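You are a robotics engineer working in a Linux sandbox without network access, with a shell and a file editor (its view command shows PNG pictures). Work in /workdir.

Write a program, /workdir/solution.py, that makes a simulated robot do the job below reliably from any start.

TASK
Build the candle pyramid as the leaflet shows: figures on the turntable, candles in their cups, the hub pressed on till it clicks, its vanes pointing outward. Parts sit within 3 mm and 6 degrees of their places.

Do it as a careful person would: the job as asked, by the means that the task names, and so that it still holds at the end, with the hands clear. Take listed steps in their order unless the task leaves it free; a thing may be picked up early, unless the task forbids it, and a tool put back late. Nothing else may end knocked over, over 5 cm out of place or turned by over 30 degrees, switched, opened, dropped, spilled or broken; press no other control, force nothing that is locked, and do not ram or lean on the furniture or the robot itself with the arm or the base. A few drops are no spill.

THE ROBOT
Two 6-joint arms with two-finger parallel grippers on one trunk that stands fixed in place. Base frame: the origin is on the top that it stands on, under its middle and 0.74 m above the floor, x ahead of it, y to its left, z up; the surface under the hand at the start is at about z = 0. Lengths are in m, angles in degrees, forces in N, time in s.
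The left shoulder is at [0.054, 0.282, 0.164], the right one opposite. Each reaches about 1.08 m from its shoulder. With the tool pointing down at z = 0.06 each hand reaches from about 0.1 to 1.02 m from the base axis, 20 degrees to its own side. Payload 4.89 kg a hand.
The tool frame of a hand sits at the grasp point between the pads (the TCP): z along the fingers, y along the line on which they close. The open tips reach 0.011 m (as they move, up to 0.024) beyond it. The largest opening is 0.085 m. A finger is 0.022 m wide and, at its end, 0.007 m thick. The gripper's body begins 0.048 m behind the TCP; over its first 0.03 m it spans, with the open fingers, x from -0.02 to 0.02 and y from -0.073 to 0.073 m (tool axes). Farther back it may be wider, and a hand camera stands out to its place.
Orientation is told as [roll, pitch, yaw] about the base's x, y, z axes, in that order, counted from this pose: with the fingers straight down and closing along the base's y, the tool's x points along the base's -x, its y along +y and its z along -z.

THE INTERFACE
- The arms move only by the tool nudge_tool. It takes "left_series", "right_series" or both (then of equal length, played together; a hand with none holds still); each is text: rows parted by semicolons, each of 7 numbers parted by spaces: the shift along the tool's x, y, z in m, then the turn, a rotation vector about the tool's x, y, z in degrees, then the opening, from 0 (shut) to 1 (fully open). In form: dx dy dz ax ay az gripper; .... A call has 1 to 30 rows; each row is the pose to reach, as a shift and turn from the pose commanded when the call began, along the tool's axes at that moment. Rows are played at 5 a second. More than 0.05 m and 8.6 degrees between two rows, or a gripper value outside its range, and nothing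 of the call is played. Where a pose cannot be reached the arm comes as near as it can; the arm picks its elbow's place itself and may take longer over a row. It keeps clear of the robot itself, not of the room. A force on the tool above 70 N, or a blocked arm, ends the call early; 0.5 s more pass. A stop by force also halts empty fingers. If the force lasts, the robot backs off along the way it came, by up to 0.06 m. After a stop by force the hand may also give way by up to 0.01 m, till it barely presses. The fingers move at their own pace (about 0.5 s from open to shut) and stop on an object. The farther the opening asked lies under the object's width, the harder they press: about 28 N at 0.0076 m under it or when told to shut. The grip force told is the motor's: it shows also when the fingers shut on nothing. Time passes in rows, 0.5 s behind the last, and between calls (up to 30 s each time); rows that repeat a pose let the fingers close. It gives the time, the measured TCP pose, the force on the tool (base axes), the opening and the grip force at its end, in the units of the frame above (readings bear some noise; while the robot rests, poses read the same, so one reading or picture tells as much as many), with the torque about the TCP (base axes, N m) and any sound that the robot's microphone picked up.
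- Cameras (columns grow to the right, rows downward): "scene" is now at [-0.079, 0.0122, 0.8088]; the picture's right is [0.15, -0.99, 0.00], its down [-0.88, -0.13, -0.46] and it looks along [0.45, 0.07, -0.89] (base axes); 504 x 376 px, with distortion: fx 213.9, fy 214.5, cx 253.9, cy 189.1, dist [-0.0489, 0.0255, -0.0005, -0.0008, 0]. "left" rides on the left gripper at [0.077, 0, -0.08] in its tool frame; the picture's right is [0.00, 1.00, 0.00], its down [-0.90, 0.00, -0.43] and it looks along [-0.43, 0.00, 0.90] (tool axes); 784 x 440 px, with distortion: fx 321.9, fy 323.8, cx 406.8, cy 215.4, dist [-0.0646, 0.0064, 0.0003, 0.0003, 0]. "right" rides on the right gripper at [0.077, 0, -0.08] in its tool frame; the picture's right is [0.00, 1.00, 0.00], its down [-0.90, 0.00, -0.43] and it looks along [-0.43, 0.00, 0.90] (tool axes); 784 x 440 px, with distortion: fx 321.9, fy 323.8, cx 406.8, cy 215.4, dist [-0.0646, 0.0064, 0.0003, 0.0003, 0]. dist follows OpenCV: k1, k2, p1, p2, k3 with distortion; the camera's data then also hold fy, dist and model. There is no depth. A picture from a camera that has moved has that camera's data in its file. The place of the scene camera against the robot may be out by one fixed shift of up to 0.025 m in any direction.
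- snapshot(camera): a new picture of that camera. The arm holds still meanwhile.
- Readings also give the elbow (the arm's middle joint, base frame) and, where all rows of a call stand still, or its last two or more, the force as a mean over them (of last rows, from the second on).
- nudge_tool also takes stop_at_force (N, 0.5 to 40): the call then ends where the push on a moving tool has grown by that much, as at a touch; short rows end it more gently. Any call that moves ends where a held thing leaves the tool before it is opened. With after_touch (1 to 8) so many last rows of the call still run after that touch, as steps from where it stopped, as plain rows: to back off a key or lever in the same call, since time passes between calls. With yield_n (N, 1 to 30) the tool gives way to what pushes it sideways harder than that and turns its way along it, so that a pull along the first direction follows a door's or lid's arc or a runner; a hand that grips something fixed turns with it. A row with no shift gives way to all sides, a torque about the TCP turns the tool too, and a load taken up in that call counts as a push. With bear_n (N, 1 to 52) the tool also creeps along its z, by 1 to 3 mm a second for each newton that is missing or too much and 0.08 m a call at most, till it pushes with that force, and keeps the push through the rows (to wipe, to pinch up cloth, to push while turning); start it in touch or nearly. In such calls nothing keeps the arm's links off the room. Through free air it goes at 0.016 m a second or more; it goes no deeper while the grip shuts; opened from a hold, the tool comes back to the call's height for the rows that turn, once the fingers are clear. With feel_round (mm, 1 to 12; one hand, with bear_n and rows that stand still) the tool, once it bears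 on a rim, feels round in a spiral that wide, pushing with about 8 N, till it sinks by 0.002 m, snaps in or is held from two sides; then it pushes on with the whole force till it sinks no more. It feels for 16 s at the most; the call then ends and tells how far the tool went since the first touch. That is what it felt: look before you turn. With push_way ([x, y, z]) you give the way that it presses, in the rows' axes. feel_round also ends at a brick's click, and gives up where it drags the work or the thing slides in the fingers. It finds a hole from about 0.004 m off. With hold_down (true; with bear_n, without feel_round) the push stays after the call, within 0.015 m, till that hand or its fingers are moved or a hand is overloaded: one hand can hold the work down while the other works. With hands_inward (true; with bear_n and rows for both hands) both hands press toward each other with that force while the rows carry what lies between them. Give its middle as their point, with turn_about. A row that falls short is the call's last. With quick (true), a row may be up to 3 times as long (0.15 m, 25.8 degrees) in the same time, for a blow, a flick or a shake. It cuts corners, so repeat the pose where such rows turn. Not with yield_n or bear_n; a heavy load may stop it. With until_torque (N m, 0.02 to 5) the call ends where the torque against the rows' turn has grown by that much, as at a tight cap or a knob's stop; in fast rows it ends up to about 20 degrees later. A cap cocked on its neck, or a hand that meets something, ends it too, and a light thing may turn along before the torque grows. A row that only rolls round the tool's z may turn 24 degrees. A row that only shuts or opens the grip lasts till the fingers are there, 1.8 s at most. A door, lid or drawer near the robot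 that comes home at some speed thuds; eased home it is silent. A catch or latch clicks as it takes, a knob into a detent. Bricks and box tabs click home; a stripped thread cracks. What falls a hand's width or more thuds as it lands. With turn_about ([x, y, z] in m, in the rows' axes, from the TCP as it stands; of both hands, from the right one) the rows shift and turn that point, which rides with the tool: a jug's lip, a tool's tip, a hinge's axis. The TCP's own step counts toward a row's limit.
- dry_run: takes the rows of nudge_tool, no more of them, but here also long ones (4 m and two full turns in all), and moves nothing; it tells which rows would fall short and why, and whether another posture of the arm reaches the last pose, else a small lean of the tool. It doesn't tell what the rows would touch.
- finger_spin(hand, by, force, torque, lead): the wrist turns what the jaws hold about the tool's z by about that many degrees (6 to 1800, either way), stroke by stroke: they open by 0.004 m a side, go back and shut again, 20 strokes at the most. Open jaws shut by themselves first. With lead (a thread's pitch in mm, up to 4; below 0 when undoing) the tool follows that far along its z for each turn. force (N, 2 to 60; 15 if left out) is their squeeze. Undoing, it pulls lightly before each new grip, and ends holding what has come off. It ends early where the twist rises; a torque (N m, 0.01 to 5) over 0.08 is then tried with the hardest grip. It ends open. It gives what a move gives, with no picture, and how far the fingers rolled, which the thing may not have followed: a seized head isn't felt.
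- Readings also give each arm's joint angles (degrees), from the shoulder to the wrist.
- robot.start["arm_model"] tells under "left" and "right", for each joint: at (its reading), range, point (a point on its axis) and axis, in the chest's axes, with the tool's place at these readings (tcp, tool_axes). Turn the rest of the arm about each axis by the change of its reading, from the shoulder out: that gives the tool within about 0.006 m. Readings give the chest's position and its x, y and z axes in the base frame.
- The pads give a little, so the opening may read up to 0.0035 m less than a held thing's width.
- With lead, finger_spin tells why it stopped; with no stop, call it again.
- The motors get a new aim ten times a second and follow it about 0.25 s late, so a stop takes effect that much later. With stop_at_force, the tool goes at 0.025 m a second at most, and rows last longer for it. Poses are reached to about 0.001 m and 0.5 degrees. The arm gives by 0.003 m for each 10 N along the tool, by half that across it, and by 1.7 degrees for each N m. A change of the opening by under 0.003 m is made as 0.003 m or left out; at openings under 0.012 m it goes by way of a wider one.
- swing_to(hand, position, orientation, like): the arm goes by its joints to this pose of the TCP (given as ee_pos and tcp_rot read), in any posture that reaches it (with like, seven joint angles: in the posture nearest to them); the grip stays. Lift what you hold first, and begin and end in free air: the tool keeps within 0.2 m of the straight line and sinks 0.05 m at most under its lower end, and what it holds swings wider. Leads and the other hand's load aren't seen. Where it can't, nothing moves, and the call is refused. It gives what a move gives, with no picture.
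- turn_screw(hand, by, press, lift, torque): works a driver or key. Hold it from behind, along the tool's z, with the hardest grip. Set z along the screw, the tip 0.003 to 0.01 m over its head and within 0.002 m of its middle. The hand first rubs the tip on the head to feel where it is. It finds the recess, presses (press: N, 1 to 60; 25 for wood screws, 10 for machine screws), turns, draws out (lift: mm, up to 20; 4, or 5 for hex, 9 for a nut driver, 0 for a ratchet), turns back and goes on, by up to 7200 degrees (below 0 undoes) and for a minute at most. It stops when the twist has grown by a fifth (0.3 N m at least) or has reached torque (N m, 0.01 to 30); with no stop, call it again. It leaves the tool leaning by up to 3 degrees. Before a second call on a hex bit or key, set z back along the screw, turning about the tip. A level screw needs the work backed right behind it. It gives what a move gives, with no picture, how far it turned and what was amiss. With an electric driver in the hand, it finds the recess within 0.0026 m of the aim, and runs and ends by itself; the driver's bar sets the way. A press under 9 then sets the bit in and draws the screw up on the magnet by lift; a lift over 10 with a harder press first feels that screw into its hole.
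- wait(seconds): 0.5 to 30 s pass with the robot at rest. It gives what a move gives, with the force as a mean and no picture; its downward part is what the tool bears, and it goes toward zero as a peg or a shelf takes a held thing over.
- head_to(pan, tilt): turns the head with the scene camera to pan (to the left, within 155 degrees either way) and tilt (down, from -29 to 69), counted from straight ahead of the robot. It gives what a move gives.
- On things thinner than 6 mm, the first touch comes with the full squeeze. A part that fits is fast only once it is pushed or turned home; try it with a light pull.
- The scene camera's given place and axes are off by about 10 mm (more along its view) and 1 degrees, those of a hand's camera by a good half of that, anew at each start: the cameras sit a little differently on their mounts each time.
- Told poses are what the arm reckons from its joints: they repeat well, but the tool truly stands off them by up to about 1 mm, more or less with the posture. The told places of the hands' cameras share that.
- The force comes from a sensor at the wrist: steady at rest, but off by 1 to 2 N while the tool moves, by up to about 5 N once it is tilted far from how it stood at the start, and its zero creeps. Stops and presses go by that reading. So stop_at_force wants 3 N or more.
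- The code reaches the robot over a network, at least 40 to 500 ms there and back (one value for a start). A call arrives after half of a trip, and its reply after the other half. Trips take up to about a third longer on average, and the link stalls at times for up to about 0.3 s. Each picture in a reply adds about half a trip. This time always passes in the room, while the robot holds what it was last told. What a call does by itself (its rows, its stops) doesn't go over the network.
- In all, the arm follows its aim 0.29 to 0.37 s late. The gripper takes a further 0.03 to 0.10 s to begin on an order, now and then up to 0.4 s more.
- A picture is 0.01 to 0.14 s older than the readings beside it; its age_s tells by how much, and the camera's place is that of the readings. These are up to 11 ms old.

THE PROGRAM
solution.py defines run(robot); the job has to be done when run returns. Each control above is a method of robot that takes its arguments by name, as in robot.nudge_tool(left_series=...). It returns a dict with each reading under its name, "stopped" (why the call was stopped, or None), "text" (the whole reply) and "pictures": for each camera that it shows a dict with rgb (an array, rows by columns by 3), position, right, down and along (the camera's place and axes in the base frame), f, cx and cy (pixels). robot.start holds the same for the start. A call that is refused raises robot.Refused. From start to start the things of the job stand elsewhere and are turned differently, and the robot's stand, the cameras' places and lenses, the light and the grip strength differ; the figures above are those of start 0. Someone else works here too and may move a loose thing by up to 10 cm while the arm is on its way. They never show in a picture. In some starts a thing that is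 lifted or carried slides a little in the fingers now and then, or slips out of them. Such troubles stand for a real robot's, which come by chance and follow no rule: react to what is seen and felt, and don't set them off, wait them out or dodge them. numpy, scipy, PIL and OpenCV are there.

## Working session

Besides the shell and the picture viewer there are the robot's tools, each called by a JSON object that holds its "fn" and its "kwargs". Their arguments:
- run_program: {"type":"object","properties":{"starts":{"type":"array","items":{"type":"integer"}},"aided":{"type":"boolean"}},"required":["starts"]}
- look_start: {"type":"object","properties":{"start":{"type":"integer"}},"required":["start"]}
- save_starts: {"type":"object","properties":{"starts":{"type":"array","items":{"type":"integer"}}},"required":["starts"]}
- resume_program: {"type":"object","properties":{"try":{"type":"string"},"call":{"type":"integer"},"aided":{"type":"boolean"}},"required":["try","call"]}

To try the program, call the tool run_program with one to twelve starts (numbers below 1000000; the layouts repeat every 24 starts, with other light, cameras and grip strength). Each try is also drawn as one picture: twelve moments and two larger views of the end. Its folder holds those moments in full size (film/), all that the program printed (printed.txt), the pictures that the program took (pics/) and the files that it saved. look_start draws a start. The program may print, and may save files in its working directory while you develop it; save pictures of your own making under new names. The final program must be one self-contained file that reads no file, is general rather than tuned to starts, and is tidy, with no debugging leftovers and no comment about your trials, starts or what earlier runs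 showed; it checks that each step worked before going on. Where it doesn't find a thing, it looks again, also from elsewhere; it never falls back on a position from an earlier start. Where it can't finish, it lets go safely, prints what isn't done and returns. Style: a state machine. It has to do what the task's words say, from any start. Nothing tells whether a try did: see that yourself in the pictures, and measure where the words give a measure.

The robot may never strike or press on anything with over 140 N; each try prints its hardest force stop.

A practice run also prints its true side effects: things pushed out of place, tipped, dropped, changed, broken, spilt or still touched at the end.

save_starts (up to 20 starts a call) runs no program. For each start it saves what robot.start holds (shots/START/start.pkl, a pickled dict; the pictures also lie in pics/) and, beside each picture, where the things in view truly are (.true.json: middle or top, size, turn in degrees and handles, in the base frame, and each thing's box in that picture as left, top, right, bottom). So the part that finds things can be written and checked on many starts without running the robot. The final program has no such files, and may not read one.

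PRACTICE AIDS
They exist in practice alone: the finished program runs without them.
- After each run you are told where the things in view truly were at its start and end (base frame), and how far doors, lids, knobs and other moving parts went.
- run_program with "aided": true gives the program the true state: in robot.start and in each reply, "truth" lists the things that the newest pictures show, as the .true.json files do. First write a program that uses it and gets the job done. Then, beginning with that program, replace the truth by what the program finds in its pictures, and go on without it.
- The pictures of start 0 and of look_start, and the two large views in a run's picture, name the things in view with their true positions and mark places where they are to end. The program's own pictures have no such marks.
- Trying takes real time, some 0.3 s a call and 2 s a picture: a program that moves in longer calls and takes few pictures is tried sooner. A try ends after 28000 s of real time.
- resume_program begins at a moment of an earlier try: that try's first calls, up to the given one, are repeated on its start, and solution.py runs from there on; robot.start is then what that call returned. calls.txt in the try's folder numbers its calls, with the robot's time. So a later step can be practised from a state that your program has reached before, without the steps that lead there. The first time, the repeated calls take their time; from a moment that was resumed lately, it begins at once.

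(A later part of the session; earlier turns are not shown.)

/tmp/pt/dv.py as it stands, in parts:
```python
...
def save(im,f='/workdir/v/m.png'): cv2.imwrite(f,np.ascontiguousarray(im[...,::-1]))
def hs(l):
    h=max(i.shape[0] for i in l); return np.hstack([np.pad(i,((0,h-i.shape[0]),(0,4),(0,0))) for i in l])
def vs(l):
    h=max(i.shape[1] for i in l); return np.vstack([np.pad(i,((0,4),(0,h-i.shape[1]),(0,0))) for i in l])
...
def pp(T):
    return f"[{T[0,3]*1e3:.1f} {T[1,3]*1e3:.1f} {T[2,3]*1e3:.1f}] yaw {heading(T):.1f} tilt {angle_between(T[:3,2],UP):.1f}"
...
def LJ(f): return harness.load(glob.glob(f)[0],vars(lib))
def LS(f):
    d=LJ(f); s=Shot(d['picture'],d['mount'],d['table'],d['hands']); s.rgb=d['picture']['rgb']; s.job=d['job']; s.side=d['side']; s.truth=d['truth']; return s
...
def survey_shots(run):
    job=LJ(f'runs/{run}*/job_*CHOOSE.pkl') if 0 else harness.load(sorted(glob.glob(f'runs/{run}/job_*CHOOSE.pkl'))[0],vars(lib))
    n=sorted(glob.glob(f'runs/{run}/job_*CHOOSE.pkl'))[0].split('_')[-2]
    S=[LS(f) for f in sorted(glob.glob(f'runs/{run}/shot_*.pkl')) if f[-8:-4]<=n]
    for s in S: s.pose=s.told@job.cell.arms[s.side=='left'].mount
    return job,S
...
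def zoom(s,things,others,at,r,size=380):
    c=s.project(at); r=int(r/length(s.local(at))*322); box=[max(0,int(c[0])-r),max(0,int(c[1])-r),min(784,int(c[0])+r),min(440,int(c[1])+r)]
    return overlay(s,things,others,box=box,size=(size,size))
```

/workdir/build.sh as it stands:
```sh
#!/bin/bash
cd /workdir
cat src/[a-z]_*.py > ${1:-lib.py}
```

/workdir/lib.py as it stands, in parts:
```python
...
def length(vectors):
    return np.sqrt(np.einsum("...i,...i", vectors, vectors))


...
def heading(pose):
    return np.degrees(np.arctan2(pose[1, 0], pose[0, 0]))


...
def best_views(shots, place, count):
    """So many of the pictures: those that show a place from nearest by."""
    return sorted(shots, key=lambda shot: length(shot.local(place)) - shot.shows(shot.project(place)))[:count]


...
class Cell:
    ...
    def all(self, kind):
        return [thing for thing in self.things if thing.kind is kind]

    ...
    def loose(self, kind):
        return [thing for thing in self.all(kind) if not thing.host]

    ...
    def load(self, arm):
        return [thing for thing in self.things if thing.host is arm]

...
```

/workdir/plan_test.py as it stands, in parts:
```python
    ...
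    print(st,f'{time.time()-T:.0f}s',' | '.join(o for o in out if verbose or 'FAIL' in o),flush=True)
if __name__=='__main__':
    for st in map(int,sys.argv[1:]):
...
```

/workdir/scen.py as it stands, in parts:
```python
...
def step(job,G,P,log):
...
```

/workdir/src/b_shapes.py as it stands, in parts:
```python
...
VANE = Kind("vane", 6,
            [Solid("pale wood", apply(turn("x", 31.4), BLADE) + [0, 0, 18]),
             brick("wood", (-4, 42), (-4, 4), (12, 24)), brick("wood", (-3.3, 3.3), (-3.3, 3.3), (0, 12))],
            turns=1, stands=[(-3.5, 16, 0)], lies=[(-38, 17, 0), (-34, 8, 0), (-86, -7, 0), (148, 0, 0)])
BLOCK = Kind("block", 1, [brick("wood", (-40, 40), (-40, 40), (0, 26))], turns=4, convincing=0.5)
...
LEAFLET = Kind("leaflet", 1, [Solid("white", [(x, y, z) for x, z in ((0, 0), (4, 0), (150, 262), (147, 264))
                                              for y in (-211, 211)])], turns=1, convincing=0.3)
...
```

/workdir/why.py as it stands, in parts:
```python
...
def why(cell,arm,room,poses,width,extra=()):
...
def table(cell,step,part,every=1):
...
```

{"fn": "run_program", "kwargs": {"starts": [168,169,170,171,172,175,176,177,178,180,181,184]}}

```text
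start 168: the program ran to its end; ended at 1667 s after 661 calls; force stops 0; side effects: none; picture: runs/039_start168/film.png
truly, at the start (base frame, m): pyramid base middle [0.281, 0.045, 0.017], turned 9.0 degrees; turntable middle [0.26, 0.225, 0.108], turned -90.0 degrees; turned post middle [0.391, 0.431, 0.093], turned -74.0 degrees; turned post middle [0.403, 0.387, 0.093], turned -74.0 degrees; small candle middle [0.415, 0.343, 0.044], turned -74.0 degrees; small candle middle [0.428, 0.298, 0.044], turned -74.0 degrees; small candle middle [0.44, 0.254, 0.044], turned -74.0 degrees; small candle middle [0.452, 0.21, 0.044], turned -74.0 degrees; crossbar middle [0.353, -0.367, 0.006], turned -53.0 degrees; fan vane middle [0.256, -0.165, 0.018], turned -28.0 degrees; fan vane middle [0.228, -0.22, 0.018], turned -28.0 degrees; fan vane middle [0.199, -0.275, 0.018], turned -28.0 degrees; fan vane middle [0.542, -0.095, 0.018], turned -22.0 degrees; fan vane middle [0.519, -0.153, 0.018], turned -22.0 degrees; fan vane middle [0.496, -0.21, 0.018], turned -21.0 degrees; fan hub middle [0.217, -0.408, 0.012], turned 94.0 degrees
truly, at the end (base frame, m): pyramid base middle [0.281, 0.045, 0.017], turned 9.0 degrees; turntable middle [0.281, 0.045, 0.116], turned -170.0 degrees; turned fir middle [0.276, 0.077, 0.071], turned -63.0 degrees; snowman middle [0.287, 0.012, 0.066], turned 9.0 degrees; turned post middle [0.21, 0.033, 0.101], turned -50.0 degrees; turned post middle [0.352, 0.056, 0.101], turned -98.0 degrees; small candle middle [0.344, -0.001, 0.052], turned 87.0 degrees; small candle middle [0.327, 0.108, 0.052], turned 153.0 degrees; small candle middle [0.218, 0.09, 0.052], turned 142.0 degrees; small candle middle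 [0.236, -0.019, 0.052], turned -85.0 degrees; crossbar middle [0.281, 0.045, 0.176], turned -171.0 degrees; fan vane middle [0.258, -0.017, 0.229], turned -111.0 degrees; fan vane middle [0.323, -0.006, 0.229], turned -51.0 degrees; fan vane middle [0.215, 0.034, 0.229], turned -171.0 degrees; fan vane middle [0.347, 0.056, 0.229], turned 9.0 degrees; fan vane middle [0.239, 0.096, 0.228], turned 129.0 degrees
The pyramid is built.
done 17 calls 661 real 1857 cpu 224

start 169: the program ran to its end; ended at 1459 s after 665 calls; force stops 0; side effects: none; picture: runs/039_start169/film.png
truly, at the start (base frame, m): pyramid base middle [0.332, -0.075, 0.017], turned 88.0 degrees; turntable middle [0.209, 0.253, 0.1], turned -124.0 degrees; turned fir middle [0.488, 0.359, 0.028], turned -98.0 degrees; snowman middle [0.371, 0.422, 0.023], turned -89.0 degrees; turned post middle [0.405, 0.315, 0.093], turned -88.0 degrees; turned post middle [0.407, 0.269, 0.093], turned -88.0 degrees; small candle middle [0.409, 0.223, 0.044], turned -88.0 degrees; small candle middle [0.411, 0.177, 0.044], turned -88.0 degrees; small candle middle [0.412, 0.131, 0.044], turned -88.0 degrees; small candle middle [0.414, 0.085, 0.044], turned -88.0 degrees; crossbar middle [0.427, -0.472, 0.006], turned -169.0 degrees; fan vane middle [0.278, -0.265, 0.018], turned -15.0 degrees; fan vane middle [0.263, -0.325, 0.018], turned -15.0 degrees; fan vane middle [0.247, -0.385, 0.018], turned -15.0 degrees; fan vane middle [0.443, -0.227, 0.018], turned 2.0 degrees; fan vane middle [0.446, -0.289, 0.018], turned 2.0 degrees
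truly, at the end (base frame, m): pyramid base middle [0.332, -0.075, 0.017], turned 88.0 degrees; turntable middle [0.332, -0.075, 0.116], turned -92.0 degrees; turned fir middle [0.299, -0.074, 0.071], turned 109.0 degrees; snowman middle [0.365, -0.076, 0.066], turned 88.0 degrees; turned post middle [0.335, -0.003, 0.101], turned 21.0 degrees; turned post middle [0.329, -0.147, 0.101], turned 135.0 degrees; small candle middle [0.275, -0.128, 0.052], turned -70.0 degrees; small candle middle [0.279, -0.018, 0.052], turned 2.0 degrees; small candle middle [0.389, -0.022, 0.052], turned -165.0 degrees; small candle middle [0.385, -0.132, 0.052], turned 67.0 degrees; crossbar middle [0.332, -0.075, 0.176], turned -92.0 degrees; fan vane middle [0.331, -0.142, 0.229], turned -91.0 degrees; fan vane middle [0.275, -0.04, 0.229], turned 149.0 degrees; fan vane middle [0.389, -0.11, 0.229], turned -31.0 degrees; fan vane middle [0.273, -0.107, 0.228], turned -151.0 degrees; fan vane middle [0.333, -0.008, 0.229], turned 89.0 degrees
The pyramid is built.
done 17 calls 665 real 1802 cpu 231

start 170: the program ran to its end; ended at 1492 s after 651 calls; force stops 0; side effects: none; picture: runs/039_start170/film.png
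truly, at the start (base frame, m): pyramid base middle [0.372, 0.018, 0.017], turned -90.0 degrees; turntable middle [0.053, 0.127, 0.093], turned -106.0 degrees; turned fir middle [0.579, 0.401, 0.028], turned 117.0 degrees; turned post middle [0.379, 0.454, 0.093], turned -86.0 degrees; turned post middle [0.382, 0.408, 0.093], turned -86.0 degrees; small candle middle [0.385, 0.362, 0.044], turned -86.0 degrees; small candle middle [0.389, 0.316, 0.044], turned -86.0 degrees; small candle middle [0.392, 0.27, 0.044], turned -86.0 degrees; small candle middle [0.395, 0.224, 0.044], turned -86.0 degrees; crossbar middle [0.436, -0.387, 0.006], turned 38.0 degrees; fan vane middle [0.182, -0.079, 0.018], turned 7.0 degrees; fan vane middle [0.19, -0.141, 0.018], turned 7.0 degrees; fan vane middle [0.198, -0.202, 0.018], turned 7.0 degrees; fan vane middle [0.462, -0.144, 0.018], turned -1.0 degrees; fan vane middle [0.461, -0.206, 0.018], turned -1.0 degrees; fan vane middle [0.46, -0.268, 0.018], turned -1.0 degrees
truly, at the end (base frame, m): pyramid base middle [0.372, 0.018, 0.017], turned -90.0 degrees; turntable middle [0.372, 0.018, 0.116], turned -90.0 degrees; turned fir middle [0.405, 0.018, 0.071], turned -15.0 degrees; snowman middle [0.339, 0.018, 0.066], turned -90.0 degrees; turned post middle [0.372, 0.09, 0.101], turned 159.0 degrees; turned post middle [0.372, -0.054, 0.101], turned -159.0 degrees; small candle middle [0.317, -0.037, 0.052], turned -135.0 degrees; small candle middle [0.427, 0.073, 0.052], turned 177.0 degrees; small candle middle [0.427, -0.037, 0.052], turned 103.0 degrees; small candle middle [0.317, 0.073, 0.052], turned -111.0 degrees; crossbar middle [0.372, 0.018, 0.176], turned 90.0 degrees; fan vane middle [0.314, 0.051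, 0.229], turned 150.0 degrees; fan vane middle [0.372, -0.049, 0.228], turned -90.0 degrees; fan vane middle [0.372, 0.084, 0.229], turned 90.0 degrees; fan vane middle [0.315, -0.016, 0.229], turned -150.0 degrees; fan vane middle [0.43, 0.051, 0.229], turned 30.0 degrees
The pyramid is built.
done 17 calls 651 real 1814 cpu 236

start 171: the program ran to its end; ended at 1453 s after 672 calls; force stops 0; side effects: none; picture: runs/039_start171/film.png
truly, at the start (base frame, m): pyramid base middle [0.283, -0.073, 0.017], turned -85.0 degrees; turntable middle [0.17, 0.122, 0.108], turned -94.0 degrees; turned fir middle [0.258, 0.262, 0.028], turned -136.0 degrees; snowman middle [0.358, 0.402, 0.023], turned -41.0 degrees; turned post middle [0.378, 0.307, 0.093], turned -79.0 degrees; turned post middle [0.387, 0.262, 0.093], turned -79.0 degrees; small candle middle [0.396, 0.217, 0.044], turned -79.0 degrees; small candle middle [0.405, 0.172, 0.044], turned -79.0 degrees; small candle middle [0.414, 0.127, 0.044], turned -79.0 degrees; small candle middle [0.423, 0.082, 0.044], turned -79.0 degrees; crossbar middle [0.35, -0.572, 0.006], turned 155.0 degrees; fan vane middle [0.279, -0.251, 0.018], turned -20.0 degrees; fan vane middle [0.258, -0.31, 0.018], turned -20.0 degrees; fan vane middle [0.237, -0.368, 0.018], turned -20.0 degrees; fan vane middle [0.526, -0.22, 0.018], turned 7.0 degrees; fan vane middle [0.534, -0.281, 0.018], turned 7.0 degrees
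truly, at the end (base frame, m): pyramid base middle [0.283, -0.073, 0.017], turned -85.0 degrees; turntable middle [0.283, -0.072, 0.116], turned 94.0 degrees; turned fir middle [0.316, -0.07, 0.071], turned -58.0 degrees; snowman middle [0.25, -0.074, 0.066], turned -87.0 degrees; turned post middle [0.277, -0.001, 0.101], turned 35.0 degrees; turned post middle [0.289, -0.144, 0.101], turned -103.0 degrees; small candle middle [0.224, -0.022, 0.052], turned -70.0 degrees; small candle middle [0.334, -0.013, 0.052], turned 150.0 degrees; small candle middle [0.233, -0.132, 0.052], turned -37.0 degrees; small candle middle [0.343, -0.123, 0.052], turned 127.0 degrees; crossbar middle [0.283, -0.072, 0.176], turned 95.0 degrees; fan vane middle [0.28, -0.005, 0.228], turned 93.0 degrees; fan vane middle [0.287, -0.138, 0.229], turned -87.0 degrees; fan vane middle [0.224, -0.042, 0.228], turned 153.0 degrees; fan vane middle [0.343, -0.102, 0.229], turned -27.0 degrees; fan vane middle [0.228, -0.109, 0.229], turned -147.0 degrees
The pyramid is built.
done 17 calls 672 real 1729 cpu 209

start 172: the program ran to its end; ended at 1824 s after 701 calls; force stops 0; side effects: none; picture: runs/039_start172/film.png
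truly, at the start (base frame, m): pyramid base middle [0.305, -0.067, 0.017], turned -83.0 degrees; turntable middle [0.105, 0.2, 0.093], turned -89.0 degrees; turned fir middle [0.187, 0.074, 0.028], turned -74.0 degrees; snowman middle [0.129, 0.028, 0.023], turned 176.0 degrees; turned post middle [0.296, 0.338, 0.093], turned -82.0 degrees; turned post middle [0.303, 0.293, 0.093], turned -82.0 degrees; small candle middle [0.309, 0.247, 0.044], turned -82.0 degrees; small candle middle [0.316, 0.202, 0.044], turned -82.0 degrees; small candle middle [0.322, 0.156, 0.044], turned -82.0 degrees; small candle middle [0.329, 0.11, 0.044], turned -82.0 degrees; crossbar middle [0.376, -0.502, 0.006], turned -62.0 degrees; fan vane middle [0.121, -0.184, 0.018], turned 18.0 degrees; fan vane middle [0.14, -0.243, 0.018], turned 18.0 degrees; fan vane middle [0.16, -0.302, 0.018], turned 18.0 degrees; fan vane middle [0.42, -0.25, 0.018], turned -1.0 degrees; fan vane middle [0.42, -0.312, 0.018], turned -1.0 degrees
truly, at the end (base frame, m): pyramid base middle [0.306, -0.067, 0.017], turned -83.0 degrees; turntable middle [0.306, -0.067, 0.116], turned -83.0 degrees; turned fir middle [0.338, -0.063, 0.071], turned 48.0 degrees; snowman middle [0.273, -0.071, 0.066], turned -83.0 degrees; turned post middle [0.296, 0.004, 0.101], turned 29.0 degrees; turned post middle [0.315, -0.138, 0.101], turned -121.0 degrees; small candle middle [0.244, -0.02, 0.052], turned 54.0 degrees; small candle middle [0.353, -0.005, 0.052], turned -125.0 degrees; small candle middle [0.258, -0.129, 0.052], turned 3.0 degrees; small candle middle [0.367, -0.115, 0.052], turned -171.0 degrees; crossbar middle [0.305, -0.067, 0.176], turned -83.0 degrees; fan vane middle [0.244, -0.042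, 0.229], turned 157.0 degrees; fan vane middle [0.359, -0.027, 0.229], turned 37.0 degrees; fan vane middle [0.253, -0.108, 0.229], turned -143.0 degrees; fan vane middle [0.297, -0.001, 0.229], turned 97.0 degrees; fan vane middle [0.367, -0.093, 0.228], turned -23.0 degrees
The pyramid is built.
done 17 calls 701 real 2216 cpu 359

start 175: the program ran to its end; ended at 1792 s after 773 calls; force stops 0; side effects: none; picture: runs/039_start175/film.png
truly, at the start (base frame, m): pyramid base middle [0.341, 0.04, 0.017], turned 176.0 degrees; turntable middle [0.157, 0.297, 0.093], turned 104.0 degrees; turned fir middle [0.348, 0.334, 0.028], turned 100.0 degrees; snowman middle [0.269, 0.459, 0.023], turned 112.0 degrees; turned post middle [0.416, 0.44, 0.093], turned -88.0 degrees; turned post middle [0.417, 0.394, 0.093], turned -88.0 degrees; small candle middle [0.419, 0.348, 0.044], turned -88.0 degrees; small candle middle [0.42, 0.302, 0.044], turned -88.0 degrees; small candle middle [0.422, 0.256, 0.044], turned -88.0 degrees; small candle middle [0.423, 0.21, 0.044], turned -88.0 degrees; crossbar middle [0.33, -0.393, 0.006], turned -154.0 degrees; fan vane middle [0.297, -0.136, 0.018], turned -1.0 degrees; fan vane middle [0.297, -0.198, 0.018], turned -1.0 degrees; fan vane middle [0.297, -0.26, 0.018], turned 0.0 degrees; fan vane middle [0.545, -0.056, 0.018], turned 0.0 degrees; fan vane middle [0.545, -0.118, 0.018], turned 0.0 degrees
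truly, at the end (base frame, m): pyramid base middle [0.341, 0.04, 0.017], turned 177.0 degrees; turntable middle [0.341, 0.041, 0.116], turned -4.0 degrees; turned fir middle [0.344, 0.073, 0.071], turned -76.0 degrees; snowman middle [0.339, 0.008, 0.066], turned -6.0 degrees; turned post middle [0.269, 0.045, 0.101], turned -176.0 degrees; turned post middle [0.413, 0.036, 0.101], turned -107.0 degrees; small candle middle [0.393, -0.018, 0.052], turned -21.0 degrees; small candle middle [0.289, 0.098, 0.052], turned -52.0 degrees; small candle middle [0.399, 0.092, 0.052], turned 138.0 degrees; small candle middle [0.283, -0.011, 0.052], turned -85.0 degrees; crossbar middle [0.341, 0.04, 0.176], turned -4.0 degrees; fan vane middle [0.275, 0.047, 0.229], turned 175.0 degrees; fan vane middle [0.408, 0.035, 0.228], turned -5.0 degrees; fan vane middle [0.38, 0.096, 0.228], turned 55.0 degrees; fan vane middle [0.547, -0.053, 0.017], turned -3.0 degrees; fan vane middle [0.37, -0.019, 0.229], turned -65.0 degrees
APPROACH: there is no way to take the vane
APPROACH: there is no way to take the vane
APPROACH: there is no way to take the vane
APPROACH: there is no way to take the vane
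APPROACH: there is no way to take the vane
APPROACH: there is no way to take the vane
APPROACH: there is no way to take the vane
APPROACH: there is no way to take the vane
APPROACH: there is no way to take the vane
APPROACH: there is no way to take the vane
APPROACH: there is no way to take the vane
APPROACH: there is no way to take the vane
Not in place: vane.
done 16 calls 773 real 2131 cpu 353

start 176: the program ran to its end; ended at 1370 s after 642 calls; force stops 0; side effects: none; picture: runs/039_start176/film.png
truly, at the start (base frame, m): pyramid base middle [0.306, 0.019, 0.017], turned -90.0 degrees; turntable middle [0.051, 0.163, 0.1], turned -50.0 degrees; snowman middle [0.237, 0.478, 0.023], turned 23.0 degrees; turned post middle [0.439, 0.401, 0.093], turned -97.0 degrees; turned post middle [0.433, 0.356, 0.093], turned -97.0 degrees; small candle middle [0.427, 0.31, 0.044], turned -97.0 degrees; small candle middle [0.422, 0.264, 0.044], turned -97.0 degrees; small candle middle [0.416, 0.219, 0.044], turned -97.0 degrees; small candle middle [0.41, 0.173, 0.044], turned -97.0 degrees; crossbar middle [0.24, -0.417, 0.006], turned -20.0 degrees; fan vane middle [0.19, -0.123, 0.018], turned 4.0 degrees; fan vane middle [0.195, -0.185, 0.018], turned 5.0 degrees; fan vane middle [0.2, -0.247, 0.018], turned 5.0 degrees; fan vane middle [0.45, -0.184, 0.018], turned -37.0 degrees; fan vane middle [0.413, -0.234, 0.018], turned -37.0 degrees; fan vane middle [0.376, -0.283, 0.018], turned -36.0 degrees
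truly, at the end (base frame, m): pyramid base middle [0.306, 0.019, 0.017], turned -90.0 degrees; turntable middle [0.306, 0.02, 0.116], turned 89.0 degrees; turned fir middle [0.339, 0.019, 0.071], turned -17.0 degrees; snowman middle [0.273, 0.02, 0.066], turned -91.0 degrees; turned post middle [0.306, 0.091, 0.101], turned 55.0 degrees; turned post middle [0.305, -0.053, 0.101], turned -149.0 degrees; small candle middle [0.251, 0.074, 0.052], turned -44.0 degrees; small candle middle [0.361, -0.037, 0.052], turned 72.0 degrees; small candle middle [0.361, 0.074, 0.052], turned 177.0 degrees; small candle middle [0.25, -0.036, 0.052], turned -87.0 degrees; crossbar middle [0.306, 0.019, 0.176], turned -90.0 degrees; fan vane middle [0.248, -0.013, 0.229], turned -150.0 degrees; fan vane middle [0.364, 0.053, 0.228], turned 30.0 degrees; fan vane middle [0.248, 0.053, 0.228], turned 150.0 degrees; fan vane middle [0.306, 0.087, 0.228], turned 90.0 degrees; fan vane middle [0.363, -0.013, 0.229], turned -30.0 degrees
The pyramid is built.
done 17 calls 642 real 1629 cpu 198

start 177: the program ran to its end; ended at 1651 s after 676 calls; force stops 0; side effects: none; picture: runs/039_start177/film.png
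truly, at the start (base frame, m): pyramid base middle [0.314, -0.073, 0.017], turned -98.0 degrees; turntable middle [0.271, 0.403, 0.1], turned -66.0 degrees; turned fir middle [0.129, 0.228, 0.028], turned 59.0 degrees; snowman middle [0.456, 0.17, 0.023], turned -178.0 degrees; turned post middle [0.398, 0.346, 0.093], turned -90.0 degrees; turned post middle [0.398, 0.3, 0.093], turned -90.0 degrees; small candle middle [0.398, 0.254, 0.044], turned -90.0 degrees; small candle middle [0.397, 0.208, 0.044], turned -90.0 degrees; small candle middle [0.397, 0.162, 0.044], turned -90.0 degrees; small candle middle [0.396, 0.116, 0.044], turned -90.0 degrees; crossbar middle [0.343, -0.53, 0.006], turned 31.0 degrees; fan vane middle [0.29, -0.223, 0.018], turned 0.0 degrees; fan vane middle [0.29, -0.285, 0.018], turned 0.0 degrees; fan vane middle [0.29, -0.347, 0.018], turned 0.0 degrees; fan vane middle [0.508, -0.253, 0.018], turned -17.0 degrees; fan vane middle [0.49, -0.313, 0.018], turned -17.0 degrees
truly, at the end (base frame, m): pyramid base middle [0.314, -0.073, 0.017], turned -98.0 degrees; turntable middle [0.314, -0.073, 0.116], turned 82.0 degrees; turned fir middle [0.282, -0.069, 0.071], turned -39.0 degrees; snowman middle [0.347, -0.077, 0.066], turned 82.0 degrees; turned post middle [0.324, -0.002, 0.101], turned 33.0 degrees; turned post middle [0.305, -0.144, 0.101], turned 127.0 degrees; small candle middle [0.376, -0.026, 0.052], turned 40.0 degrees; small candle middle [0.267, -0.011, 0.052], turned 173.0 degrees; small candle middle [0.361, -0.135, 0.052], turned 56.0 degrees; small candle middle [0.253, -0.121, 0.052], turned 144.0 degrees; crossbar middle [0.315, -0.073, 0.176], turned 82.0 degrees; fan vane middle [0.252, -0.098,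 0.228], turned -158.0 degrees; fan vane middle [0.323, -0.007, 0.228], turned 82.0 degrees; fan vane middle [0.262, -0.032, 0.228], turned 142.0 degrees; fan vane middle [0.376, -0.047, 0.229], turned 22.0 degrees; fan vane middle [0.367, -0.113, 0.229], turned -38.0 degrees
GRIP: the fir is not where it was
The pyramid is built.
done 17 calls 676 real 1830 cpu 202

start 178: the program ran to its end; ended at 1599 s after 661 calls; force stops 0; side effects: none; picture: runs/039_start178/film.png
truly, at the start (base frame, m): pyramid base middle [0.275, -0.065, 0.017], turned -90.0 degrees; turntable middle [0.117, 0.209, 0.1], turned 80.0 degrees; turned fir middle [0.27, 0.395, 0.028], turned -13.0 degrees; turned post middle [0.371, 0.34, 0.093], turned -96.0 degrees; turned post middle [0.366, 0.295, 0.093], turned -96.0 degrees; small candle middle [0.361, 0.249, 0.044], turned -96.0 degrees; small candle middle [0.356, 0.203, 0.044], turned -96.0 degrees; small candle middle [0.351, 0.158, 0.044], turned -96.0 degrees; small candle middle [0.346, 0.112, 0.044], turned -96.0 degrees; crossbar middle [0.41, -0.446, 0.006], turned 62.0 degrees; fan vane middle [0.224, -0.264, 0.018], turned 7.0 degrees; fan vane middle [0.232, -0.326, 0.018], turned 7.0 degrees; fan vane middle [0.24, -0.388, 0.018], turned 7.0 degrees; fan vane middle [0.498, -0.183, 0.018], turned 1.0 degrees; fan vane middle [0.5, -0.245, 0.018], turned 1.0 degrees; fan vane middle [0.502, -0.307, 0.018], turned 1.0 degrees
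truly, at the end (base frame, m): pyramid base middle [0.275, -0.065, 0.017], turned -90.0 degrees; turntable middle [0.275, -0.065, 0.116], turned -91.0 degrees; turned fir middle [0.308, -0.066, 0.071], turned 72.0 degrees; snowman middle [0.242, -0.065, 0.066], turned -90.0 degrees; turned post middle [0.275, 0.007, 0.101], turned 36.0 degrees; turned post middle [0.275, -0.137, 0.101], turned -143.0 degrees; small candle middle [0.33, -0.01, 0.052], turned -17.0 degrees; small candle middle [0.22, -0.01, 0.052], turned -7.0 degrees; small candle middle [0.22, -0.12, 0.052], turned -38.0 degrees; small candle middle [0.33, -0.121, 0.052], turned 125.0 degrees; crossbar middle [0.275, -0.065, 0.176], turned 90.0 degrees; fan vane middle [0.275, -0.132, 0.228], turned -91.0 degrees; fan vane middle [0.218, -0.032, 0.229], turned 149.0 degrees; fan vane middle [0.276, 0.001, 0.229], turned 90.0 degrees; fan vane middle [0.218, -0.098, 0.229], turned -151.0 degrees; fan vane middle [0.334, -0.033, 0.229], turned 29.0 degrees
The pyramid is built.
done 17 calls 661 real 1888 cpu 231

start 180: the program ran to its end; ended at 1507 s after 654 calls; force stops 0; side effects: none; picture: runs/039_start180/film.png
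truly, at the start (base frame, m): pyramid base middle [0.302, -0.059, 0.017], turned -100.0 degrees; turntable middle [0.22, 0.142, 0.108], turned -123.0 degrees; turned fir middle [0.311, 0.263, 0.028], turned 8.0 degrees; snowman middle [0.269, 0.416, 0.023], turned -83.0 degrees; turned post middle [0.409, 0.338, 0.093], turned -91.0 degrees; turned post middle [0.408, 0.292, 0.093], turned -91.0 degrees; small candle middle [0.407, 0.246, 0.044], turned -91.0 degrees; small candle middle [0.406, 0.2, 0.044], turned -91.0 degrees; small candle middle [0.405, 0.154, 0.044], turned -91.0 degrees; small candle middle [0.404, 0.108, 0.044], turned -91.0 degrees; crossbar middle [0.221, -0.475, 0.006], turned -39.0 degrees; fan vane middle [0.292, -0.21, 0.018], turned 1.0 degrees; fan vane middle [0.294, -0.272, 0.018], turned 2.0 degrees; fan vane middle [0.296, -0.334, 0.018], turned 2.0 degrees; fan vane middle [0.456, -0.261, 0.018], turned 16.0 degrees; fan vane middle [0.474, -0.32, 0.018], turned 16.0 degrees
truly, at the end (base frame, m): pyramid base middle [0.302, -0.059, 0.017], turned -100.0 degrees; turntable middle [0.302, -0.059, 0.116], turned 80.0 degrees; turned fir middle [0.335, -0.065, 0.071], turned 122.0 degrees; snowman middle [0.27, -0.053, 0.065], turned -99.0 degrees; turned post middle [0.315, 0.012, 0.101], turned 41.0 degrees; turned post middle [0.29, -0.13, 0.101], turned -75.0 degrees; small candle middle [0.258, 0.004, 0.052], turned 54.0 degrees; small candle middle [0.239, -0.104, 0.052], turned -128.0 degrees; small candle middle [0.366, -0.014, 0.052], turned 178.0 degrees; small candle middle [0.347, -0.123, 0.052], turned 90.0 degrees; crossbar middle [0.302, -0.059, 0.176], turned -100.0 degrees; fan vane middle [0.239, -0.082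, 0.228], turned -160.0 degrees; fan vane middle [0.353, -0.101, 0.229], turned -40.0 degrees; fan vane middle [0.251, -0.016, 0.228], turned 140.0 degrees; fan vane middle [0.364, -0.036, 0.229], turned 20.0 degrees; fan vane middle [0.313, 0.007, 0.228], turned 80.0 degrees
The pyramid is built.
done 17 calls 654 real 1733 cpu 208

start 181: the program ran to its end; ended at 1801 s after 676 calls; force stops 0; side effects: none; picture: runs/039_start181/film.png
truly, at the start (base frame, m): pyramid base middle [0.335, 0.022, 0.017], turned -85.0 degrees; turntable middle [0.051, 0.18, 0.093], turned -97.0 degrees; turned fir middle [0.461, 0.169, 0.028], turned -164.0 degrees; snowman middle [0.166, 0.335, 0.023], turned 124.0 degrees; turned post middle [0.38, 0.412, 0.093], turned -97.0 degrees; turned post middle [0.374, 0.367, 0.093], turned -97.0 degrees; small candle middle [0.369, 0.321, 0.044], turned -97.0 degrees; small candle middle [0.363, 0.275, 0.044], turned -97.0 degrees; small candle middle [0.358, 0.23, 0.044], turned -97.0 degrees; small candle middle [0.353, 0.184, 0.044], turned -97.0 degrees; crossbar middle [0.456, -0.317, 0.006], turned -1.0 degrees; fan vane middle [0.29, -0.123, 0.018], turned 0.0 degrees; fan vane middle [0.29, -0.185, 0.018], turned 0.0 degrees; fan vane middle [0.29, -0.247, 0.018], turned 0.0 degrees; fan vane middle [0.475, -0.121, 0.018], turned 1.0 degrees; fan vane middle [0.477, -0.183, 0.018], turned 1.0 degrees
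truly, at the end (base frame, m): pyramid base middle [0.335, 0.022, 0.017], turned -85.0 degrees; turntable middle [0.336, 0.022, 0.116], turned 96.0 degrees; turned fir middle [0.368, 0.025, 0.071], turned 1.0 degrees; snowman middle [0.303, 0.019, 0.066], turned -84.0 degrees; turned post middle [0.329, 0.093, 0.101], turned 171.0 degrees; turned post middle [0.342, -0.05, 0.101], turned -154.0 degrees; small candle middle [0.385, 0.082, 0.052], turned 160.0 degrees; small candle middle [0.395, -0.028, 0.052], turned 60.0 degrees; small candle middle [0.286, -0.038, 0.052], turned -123.0 degrees; small candle middle [0.276, 0.072, 0.052], turned -2.0 degrees; crossbar middle [0.336, 0.022, 0.176], turned 95.0 degrees; fan vane middle [0.397, -0.005, 0.228], turned -24.0 degrees; fan vane middle [0.329, 0.089, 0.228], turned 96.0 degrees; fan vane middle [0.343, -0.044, 0.229], turned -84.0 degrees; fan vane middle [0.282, -0.017, 0.229], turned -144.0 degrees; fan vane middle [0.39, 0.062, 0.228], turned 36.0 degrees
The pyramid is built.
done 17 calls 676 real 1900 cpu 218

start 184: the program ran to its end; ended at 1583 s after 692 calls; force stops 0; side effects: none; picture: runs/039_start184/film.png
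truly, at the start (base frame, m): pyramid base middle [0.39, 0.048, 0.017], turned -86.0 degrees; turntable middle [0.229, 0.369, 0.093], turned -23.0 degrees; turned fir middle [0.308, 0.445, 0.028], turned -106.0 degrees; snowman middle [0.13, 0.149, 0.023], turned 116.0 degrees; turned post middle [0.396, 0.429, 0.093], turned -83.0 degrees; turned post middle [0.402, 0.383, 0.093], turned -83.0 degrees; small candle middle [0.408, 0.337, 0.044], turned -83.0 degrees; small candle middle [0.414, 0.292, 0.044], turned -83.0 degrees; small candle middle [0.42, 0.246, 0.044], turned -83.0 degrees; small candle middle [0.426, 0.2, 0.044], turned -83.0 degrees; crossbar middle [0.476, -0.401, 0.006], turned 52.0 degrees; fan vane middle [0.216, -0.091, 0.018], turned -1.0 degrees; fan vane middle [0.215, -0.153, 0.018], turned -1.0 degrees; fan vane middle [0.215, -0.215, 0.018], turned -1.0 degrees; fan vane middle [0.411, -0.107, 0.018], turned 18.0 degrees; fan vane middle [0.429, -0.166, 0.018], turned 18.0 degrees
truly, at the end (base frame, m): pyramid base middle [0.39, 0.048, 0.017], turned -86.0 degrees; turntable middle [0.39, 0.048, 0.116], turned 93.0 degrees; turned fir middle [0.423, 0.05, 0.071], turned 171.0 degrees; snowman middle [0.357, 0.047, 0.066], turned -88.0 degrees; turned post middle [0.395, -0.024, 0.101], turned -151.0 degrees; turned post middle [0.386, 0.12, 0.101], turned -156.0 degrees; small candle middle [0.339, -0.01, 0.052], turned -30.0 degrees; small candle middle [0.449, -0.003, 0.052], turned 102.0 degrees; small candle middle [0.332, 0.1, 0.052], turned 3.0 degrees; small candle middle [0.442, 0.106, 0.052], turned -171.0 degrees; crossbar middle [0.39, 0.048, 0.176], turned -86.0 degrees; fan vane middle [0.387, 0.115, 0.229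], turned 93.0 degrees; fan vane middle [0.446, 0.085, 0.228], turned 33.0 degrees; fan vane middle [0.331, 0.079, 0.229], turned 153.0 degrees; fan vane middle [0.335, 0.012, 0.229], turned -147.0 degrees; fan vane middle [0.45, 0.018, 0.228], turned -27.0 degrees
GRIP: the crossbar is not where it was
The pyramid is built.
done 17 calls 692 real 1887 cpu 241
```

```bash
cd /workdir; export OMP_NUM_THREADS=1; ./build.sh final_039.py; cp -r src src_039; grep -c "leant on\|was blocked\|out of reach" runs/039*/log.txt | grep -v ':0'; cat why.py; cat > t.py <<'EOF'
from dv import *
import why
R='runs/039_start175/'
F=sorted(glob.glob(R+'job_*_APPROACH.pkl'))
j=LJ(F[11]); c=j.cell; print(F[11],j.step.kind.name,c.area)
for t in c.things:
    if t.kind in (VANE,LEAFLET): print(t.kind.name,pp(t.pose))
for f in ('runs/035_start127/job_*_FINISH.pkl',):
    print([pp(t.pose) for t in LJ(f).cell.all(LEAFLET)],LJ(f).cell.area)
W,area=pickle.load(open('v/world7.pkl','rb')); print([pp(p) for n,p in W if n=='leaflet'],area)
v=min(c.loose(VANE),key=lambda t:length(t.middle-[.545,-.056,0]))
why.table(c,j.step,v)
S=[LS(R+f'shot_{n:04d}.pkl') for n in [int(f[-8:-4]) for f in sorted(glob.glob(R+'shot_*'))[:14]]]
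for s in S: s.pose=s.told@c.arms[s.side=='left'].mount
S=best_views(S,v.middle,6)
save(vs([hs([zoom(s,[v]+c.all(LEAFLET),c.things,v.middle,.15,450) for s in S[i:i+3]]) for i in (0,3)]))
EOF
python3 t.py; grep GRASP runs/035_start127/log.txt | tail -6;  grep GRASP runs/039_start175/log.txt | tail -5
```

```text
from dv import *
LN=[f'{l}-{w}' for l in ('shoulder','upper','elbow','fore','wr1','wr2') for w in ('things','wall')]+[f'{h}~{l}' for l in ('foot','shoulder','upper','elbow') for h in ('hand','wrist')]+['wrist-floor']
def why(cell,arm,room,poses,width,extra=()):
    poses=np.array(poses); ang,ok=room.linkage.joints(poses)
    if not ok.all():
        bad=((ang<room.linkage.limits[:,0])|(ang>room.linkage.limits[:,1])).any(0); return -1,'reach'+''.join(map(str,np.where(bad)[0]))
    G=(room.link_gaps(poses)+room.allowance).min(1); R=[(G.min(),LN[G.argmin()])]
    for (kind,local,w),n in zip([(k,np.eye(4),w) for k,w in zip(hand_kinds(round(width/MM)),(6,2,2))]+list(extra),('pads','links','palm','load')):
        for i,p in enumerate(poses):
            g=room.gap(kind,p@local); R.append((w*g,n,i,kind,p@local))
    r=min(R,key=lambda r:r[0])
    if len(r)>2 and r[0]<AMPLE:
        kind,p=r[3:]; C=apply(p,kind.corners); o=[(room.heights(C).min(),'floor'),(room.wall_gaps(C).min(),'wall')]
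        for t in cell.things+[Thing(PROP,l.pose) for l in cell.all(LEAFLET)]:
            if t.host is arm or t is getattr(room,'without',None): continue
            o.append((min(s.distance(apply(inverse(p)@t.pose,t.kind.skin)).min() for s in kind.solids),t.kind.name))
        m=min(o); nm=m[1] if m[0]<r[0]/{'pads':6,'load':1}.get(r[1],2)+1e-4 else 'robot'
        return r[0],f'{r[1]}{r[2]}/{nm[:7]}'
    return r[:2]
f=lambda a:f'{a[0]*1e3:.0f}' if a[0]>=TIGHT else f'{max(a[0]*1e3,-99):.0f}{a[1]}'
def table(cell,step,part,every=1):
    print('  ',part.kind.name,pp(part.pose),np.round(Rotation.from_matrix(part.pose[:3,:3]).as_euler('xyz',degrees=True)),'seat',pp(step.seat(cell)))
    for arm in cell.arms:
        room=cell.room(arm,without=part); room.without=part; o=[]
        for cost,grip,tool in holds(part.kind)[::every]:
            best=None
            tools=grip_spins(part.kind)@tool
            for each in tools[is_steep(part.pose@tools)]:
                g=Grasp(arm,each,grip,cost)
                if not g.suit_ground(room,part): a=(-2,'ground')
                else:
                    p=part.pose@g.pick
                    a=max(why(cell,arm,room,shifted(p,way,0,.03,STANDOFF)+raised(p,LIFT),g.width+PICK_SPARES[1]) for way in (-p[:3,2],UP))
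                best=max(best or a,a)
            if best is None: continue
            b=max(why(cell,arm,room,step.working_poses(s@tool),grip.width*MM+RELEASE_SPARE) for s in step.seats(cell))
            t=turn('x',-grip.roll)@tool
            if min(best[0],b[0])>-0.012 or (best[0]>0 and b[0]>-.5): o.append(f"g{GRIPS[part.kind].index(grip)}{'b'*int(t[1,1]<0)} {np.degrees(np.arctan2(-t[0,2]*t[1,1],-t[2,2])):.0f}: {f(best)} > {f(b)}")
        print('    ',arm.side[0],' | '.join(o))
runs/039_start175/job_0440_APPROACH.pkl vane [[-0.08   -0.56  ]
 [ 0.73    0.6307]]
leaflet [486.1 187.0 0.7] yaw -5.8 tilt 0.8
vane [245.7 -135.0 17.5] yaw -1.2 tilt 15.9
vane [245.3 -197.4 17.4] yaw -1.0 tilt 16.0
vane [493.9 -55.6 17.7] yaw -0.6 tilt 16.5
vane [493.8 -117.4 17.2] yaw -0.8 tilt 16.4
vane [493.6 -179.8 17.5] yaw -0.5 tilt 16.9
vane [245.0 -258.7 17.6] yaw -1.4 tilt 16.0
['[489.4 229.4 1.8] yaw -5.7 tilt 0.3'] [[-0.08 -0.56]
 [ 0.73  0.63]]
['[489.9 228.4 1.6] yaw -5.6 tilt 0.3'] [[-0.075 -0.565]
 [ 0.73   0.63 ]]
   vane [493.9 -55.6 17.7] yaw -0.6 tilt 16.5 [-4. 16. -1.] seat [348.5 24.9 217.4] yaw -64.4 tilt 0.5
     r g0b -23: -11wr1-wall > 39 | g0 -15: 0pads2/leaflet > -0palm2/robot | g0 -7: 0pads2/leaflet > 11 | g0b 7: 0pads2/leaflet > 11 | g0b 15: 0pads2/leaflet > 12 | g0 23: -11wr1-wall > 39 | g0b 23: 0pads2/leaflet > 14 | g0b 68: 0links0/leaflet > -69fore-wall | g1 -60: 4wr1-wall > -67wr1-wall | g1 -53: 4links0/leaflet > -68wr1-wall | g1 -45: 1links0/leaflet > -67wr1-wall | g1 -7: 0pads2/leaflet > 17 | g1b 7: 0pads2/leaflet > 17 | g1b 15: 0links0/leaflet > 14 | g1b 23: 0links0/leaflet > 11 | g1b 45: 1links0/leaflet > -67wr1-wall | g1b 53: 4links0/leaflet > -68wr1-wall | g1b 60: 4wr1-wall > -67wr1-wall
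     l 
GRASP right cost 5.5 w 0.008 pick [509.1 -53.8 50.5] yaw -177.8 tilt 158.3 stopover False
GRASP right cost 1.7 w 0.008 pick [521.8 -177.0 50.5] yaw 179.6 tilt 163.0 stopover False
GRASP right cost 1.9 w 0.008 pick [273.0 -196.2 50.1] yaw 179.0 tilt 163.7 stopover False
GRASP right cost 1.9 w 0.008 pick [273.5 -134.1 50.0] yaw 178.9 tilt 163.9 stopover False
GRASP right cost 1.9 w 0.008 pick [521.9 -115.7 50.2] yaw 179.3 tilt 163.6 stopover False
GRASP right cost 1.9 w 0.008 pick [272.8 -258.6 50.0] yaw 178.9 tilt 163.8 stopover False
GRASP right cost 2.3 w 0.008 pick [521.6 -115.0 50.1] yaw 179.2 tilt 163.6 stopover False
GRASP right cost 2.1 w 0.008 pick [521.4 -176.3 50.5] yaw 179.5 tilt 163.1 stopover False
GRASP right cost 1.7 w 0.008 pick [272.9 -195.2 50.1] yaw 179.0 tilt 164.0 stopover False
GRASP right cost 1.6 w 0.008 pick [273.3 -133.3 50.0] yaw 178.8 tilt 164.1 stopover False
GRASP right cost 1.3 w 0.008 pick [272.7 -257.6 49.8] yaw 178.6 tilt 164.0 stopover False
```

View /workdir/v/m.png

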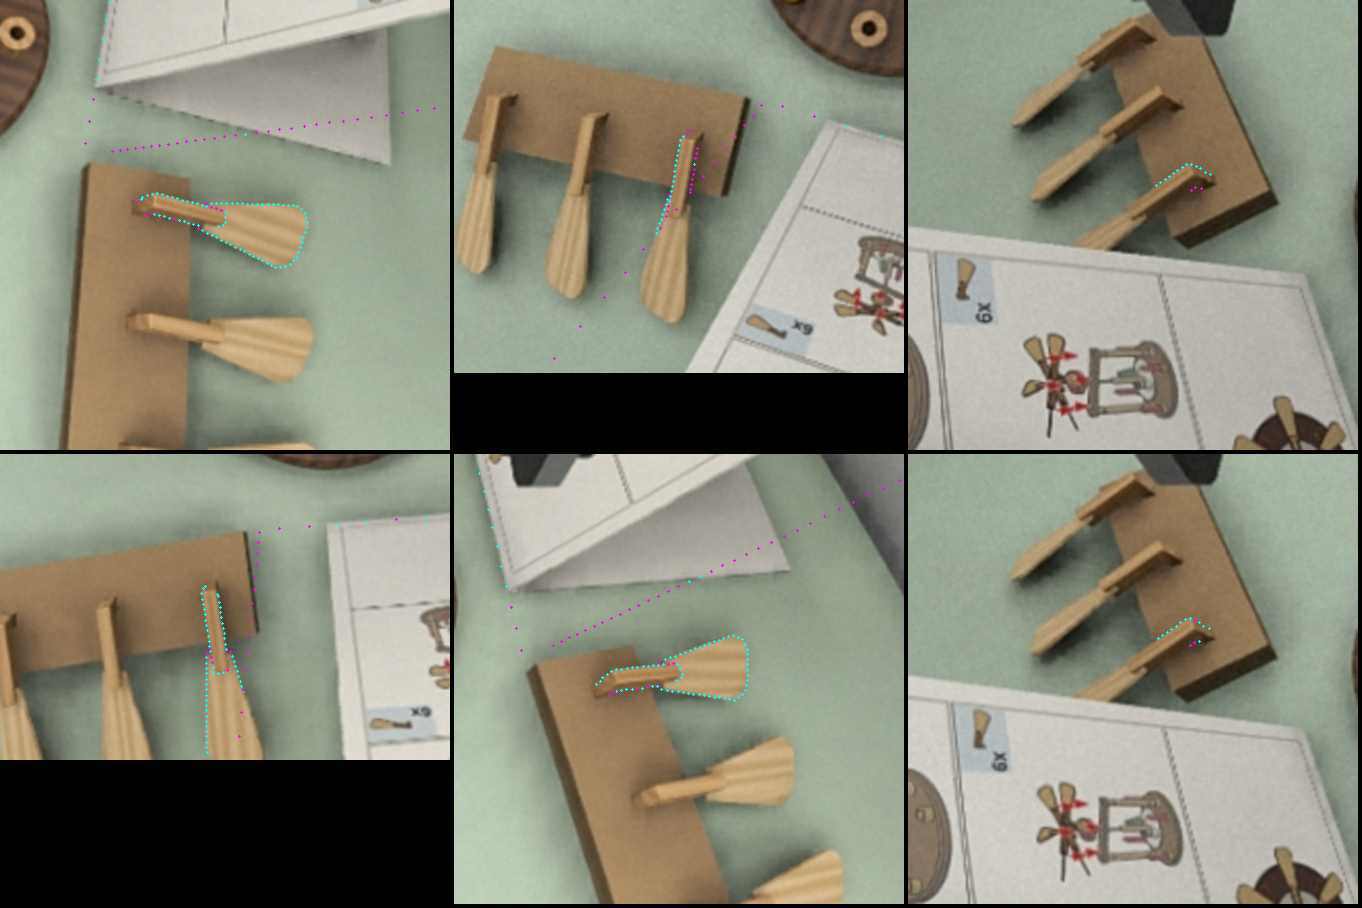

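```bash
cd /workdir; export OMP_NUM_THREADS=1; cat > t.py <<'EOF'
from dv import *
import json
def truth(st):
    for f in glob.glob(f'shots/{st%24}/pics/*.true.json'):
        d=json.load(open(f)); d=d if isinstance(d,list) else d.get('things',d)
        for t in d:
            if 'leaflet' in str(t.get('name',t)): return t
if __name__=='__main__':
  print(truth(7))
  seen=set()
  for run in sorted(glob.glob('runs/0[23]*'))[::-1]:
    st=int(run.split('start')[1]); f=sorted(glob.glob(run+'/job_*CHOOSE.pkl'))
    if st in seen or not f or not glob.glob(run+'/job_0000_*'): continue
    try: j=LJ(f[0])
    except Exception: continue
    seen.add(st); L=j.cell.all(LEAFLET); t=truth(st)
    if not L: print(run,'none'); continue
    if not t: print(run[5:],'?',pp(L[0].pose)); continue
    e=(L[0].middle-t['middle'])*1e3
    print(run[5:].replace('_start',':'),e.round().astype(int),round(heading(L[0].pose)-t.get('turn',t.get('turned',0))-90),'<<<<' if length(e[:2]-[-21,0])>10 else '',end=' | ')
EOF
python3 t.py
```

```text
None
039_start184 ? [513.7 136.9 1.6] yaw -0.1 tilt 0.1
039_start181 ? [517.3 154.9 1.4] yaw -0.4 tilt 0.4Traceback (most recent call last):
  File "/workdir/t.py", line 19, in <module>
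    e=(L[0].middle-t['middle'])*1e3
                   ~^^^^^^^^^^
KeyError: 'middle'
```

```bash
cd /workdir; export OMP_NUM_THREADS=1; cat > t.py <<'EOF'
from dv import *
seen=set(); D=collections.defaultdict(list)
for run in sorted(glob.glob('runs/0[23]*'))[::-1]:
    st=int(run.split('start')[1]); f=sorted(glob.glob(run+'/job_*CHOOSE.pkl'))
    if st in seen or not f or not glob.glob(run+'/job_0000_*'): continue
    try: j=LJ(f[0])
    except Exception: continue
    seen.add(st); L=j.cell.all(LEAFLET); B=j.cell.all(BLOCK)
    D[st%24].append((run[5:],L[0].pose if L else None,j.cell.area,B[0].pose if B else None))
pickle.dump(dict(D),open('v/leaf.pkl','wb'))
for k in sorted(D):
    print(k,' | '.join(f"{r[:3]}:{r[9:]} "+(f"{p[0,3]*1e3:.0f} {p[1,3]*1e3:.0f} {heading(p):.0f}" if p is not None else 'none') for r,p,a,b in D[k]))
    A=np.array([a.ravel() for r,p,a,b in D[k]]); Bs=np.array([b[:2,3] if b is not None else [9,9] for r,p,a,b in D[k]])
    if np.ptp(A,axis=0).max()>.021 or np.ptp(Bs,axis=0).max()>.005: print('      area',np.ptp(A,axis=0),'block',np.ptp(Bs,axis=0))
EOF
python3 t.py
```

```text
0 039:168 516 188 1 | 037:144 517 191 1 | 034:120 517 190 1 | 030:96 515 190 1 | 028:72 515 189 1 | 025:48 516 190 1 | 021:24 517 191 1
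      area [0.005 0.005 0.005 0.   ] block [8.741  8.7758]
1 039:169 483 48 -6 | 037:145 484 48 -6 | 030:97 482 50 -6 | 028:73 482 50 -6 | 025:49 483 49 -6
2 039:170 518 136 -3 | 037:146 516 138 -2 | 030:98 518 138 -2 | 028:74 517 139 -3 | 021:26 516 138 -2
3 039:171 522 37 1 | 037:147 521 37 1 | 030:99 521 40 1 | 028:75 523 37 1
4 039:172 461 101 2 | 037:148 462 100 2 | 030:100 462 101 2 | 028:76 461 98 2 | 021:28 462 101 2
5 035:125 479 69 4 | 030:101 480 68 4 | 028:77 480 68 4 | 025:53 480 68 4
6 035:126 508 135 -3 | 030:102 509 133 -3 | 028:78 507 133 -3 | 025:54 507 134 -3 | 020:30 508 134 -3
7 039:175 486 187 -6 | 035:127 489 229 -6 | 030:103 491 230 -6 | 025:55 489 222 -5 | 020:31 490 228 -6
8 039:176 521 207 1 | 037:152 522 207 1 | 028:80 520 208 1 | 020:32 522 207 1
9 039:177 514 33 -0 | 037:153 515 34 -0 | 028:81 515 33 -0
10 039:178 470 78 2 | 037:154 470 75 2 | 028:82 471 78 2 | 020:34 472 77 2
11 037:155 523 142 -0 | 029:83 524 144 -0 | 020:35 524 144 -0
12 039:180 474 33 2 | 037:156 473 33 2 | 029:84 475 35 2 | 021:36 476 33 2
      area [0.     0.0049 0.005  0.005 ] block [8.7812 8.8587]
13 039:181 517 155 -0 | 038:157 516 155 -0 | 029:85 519 154 -0 | 021:37 517 155 -0
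14 038:158 525 218 -1 | 029:86 524 219 -1 | 021:38 523 217 -1
15 038:159 484 135 1 | 029:87 485 134 0 | 021:39 485 134 0
      area [0.005 0.005 0.005 0.005] block [8.7258 8.8253]
16 039:184 514 137 -0 | 038:160 513 137 -0 | 029:88 513 134 -0 | 021:40 513 137 -0
17 038:113 517 81 -3 | 035:137 518 82 -3 | 029:89 517 81 -3 | 022:41 518 80 -3
18 038:114 526 94 0 | 035:138 528 96 0 | 029:90 528 95 0 | 022:42 528 94 0
19 038:115 504 117 2 | 035:139 505 116 2 | 029:91 506 118 2 | 022:43 503 116 2
20 038:116 514 36 -0 | 035:140 515 35 -0 | 025:68 514 37 -0 | 022:44 514 36 -0
21 038:165 469 115 2 | 036:117 470 115 2 | 035:141 469 117 2 | 029:93 471 117 2 | 022:45 470 116 2
22 038:166 503 118 0 | 035:142 506 120 0 | 034:118 505 119 0 | 030:94 504 120 0 | 022:46 505 118 0
      area [0.005  0.0011 0.005  0.01  ] block [8.8605 8.9473]
23 036:119 448 179 6 | 035:143 446 179 6 | 030:95 448 179 6 | 022:47 448 181 6
```

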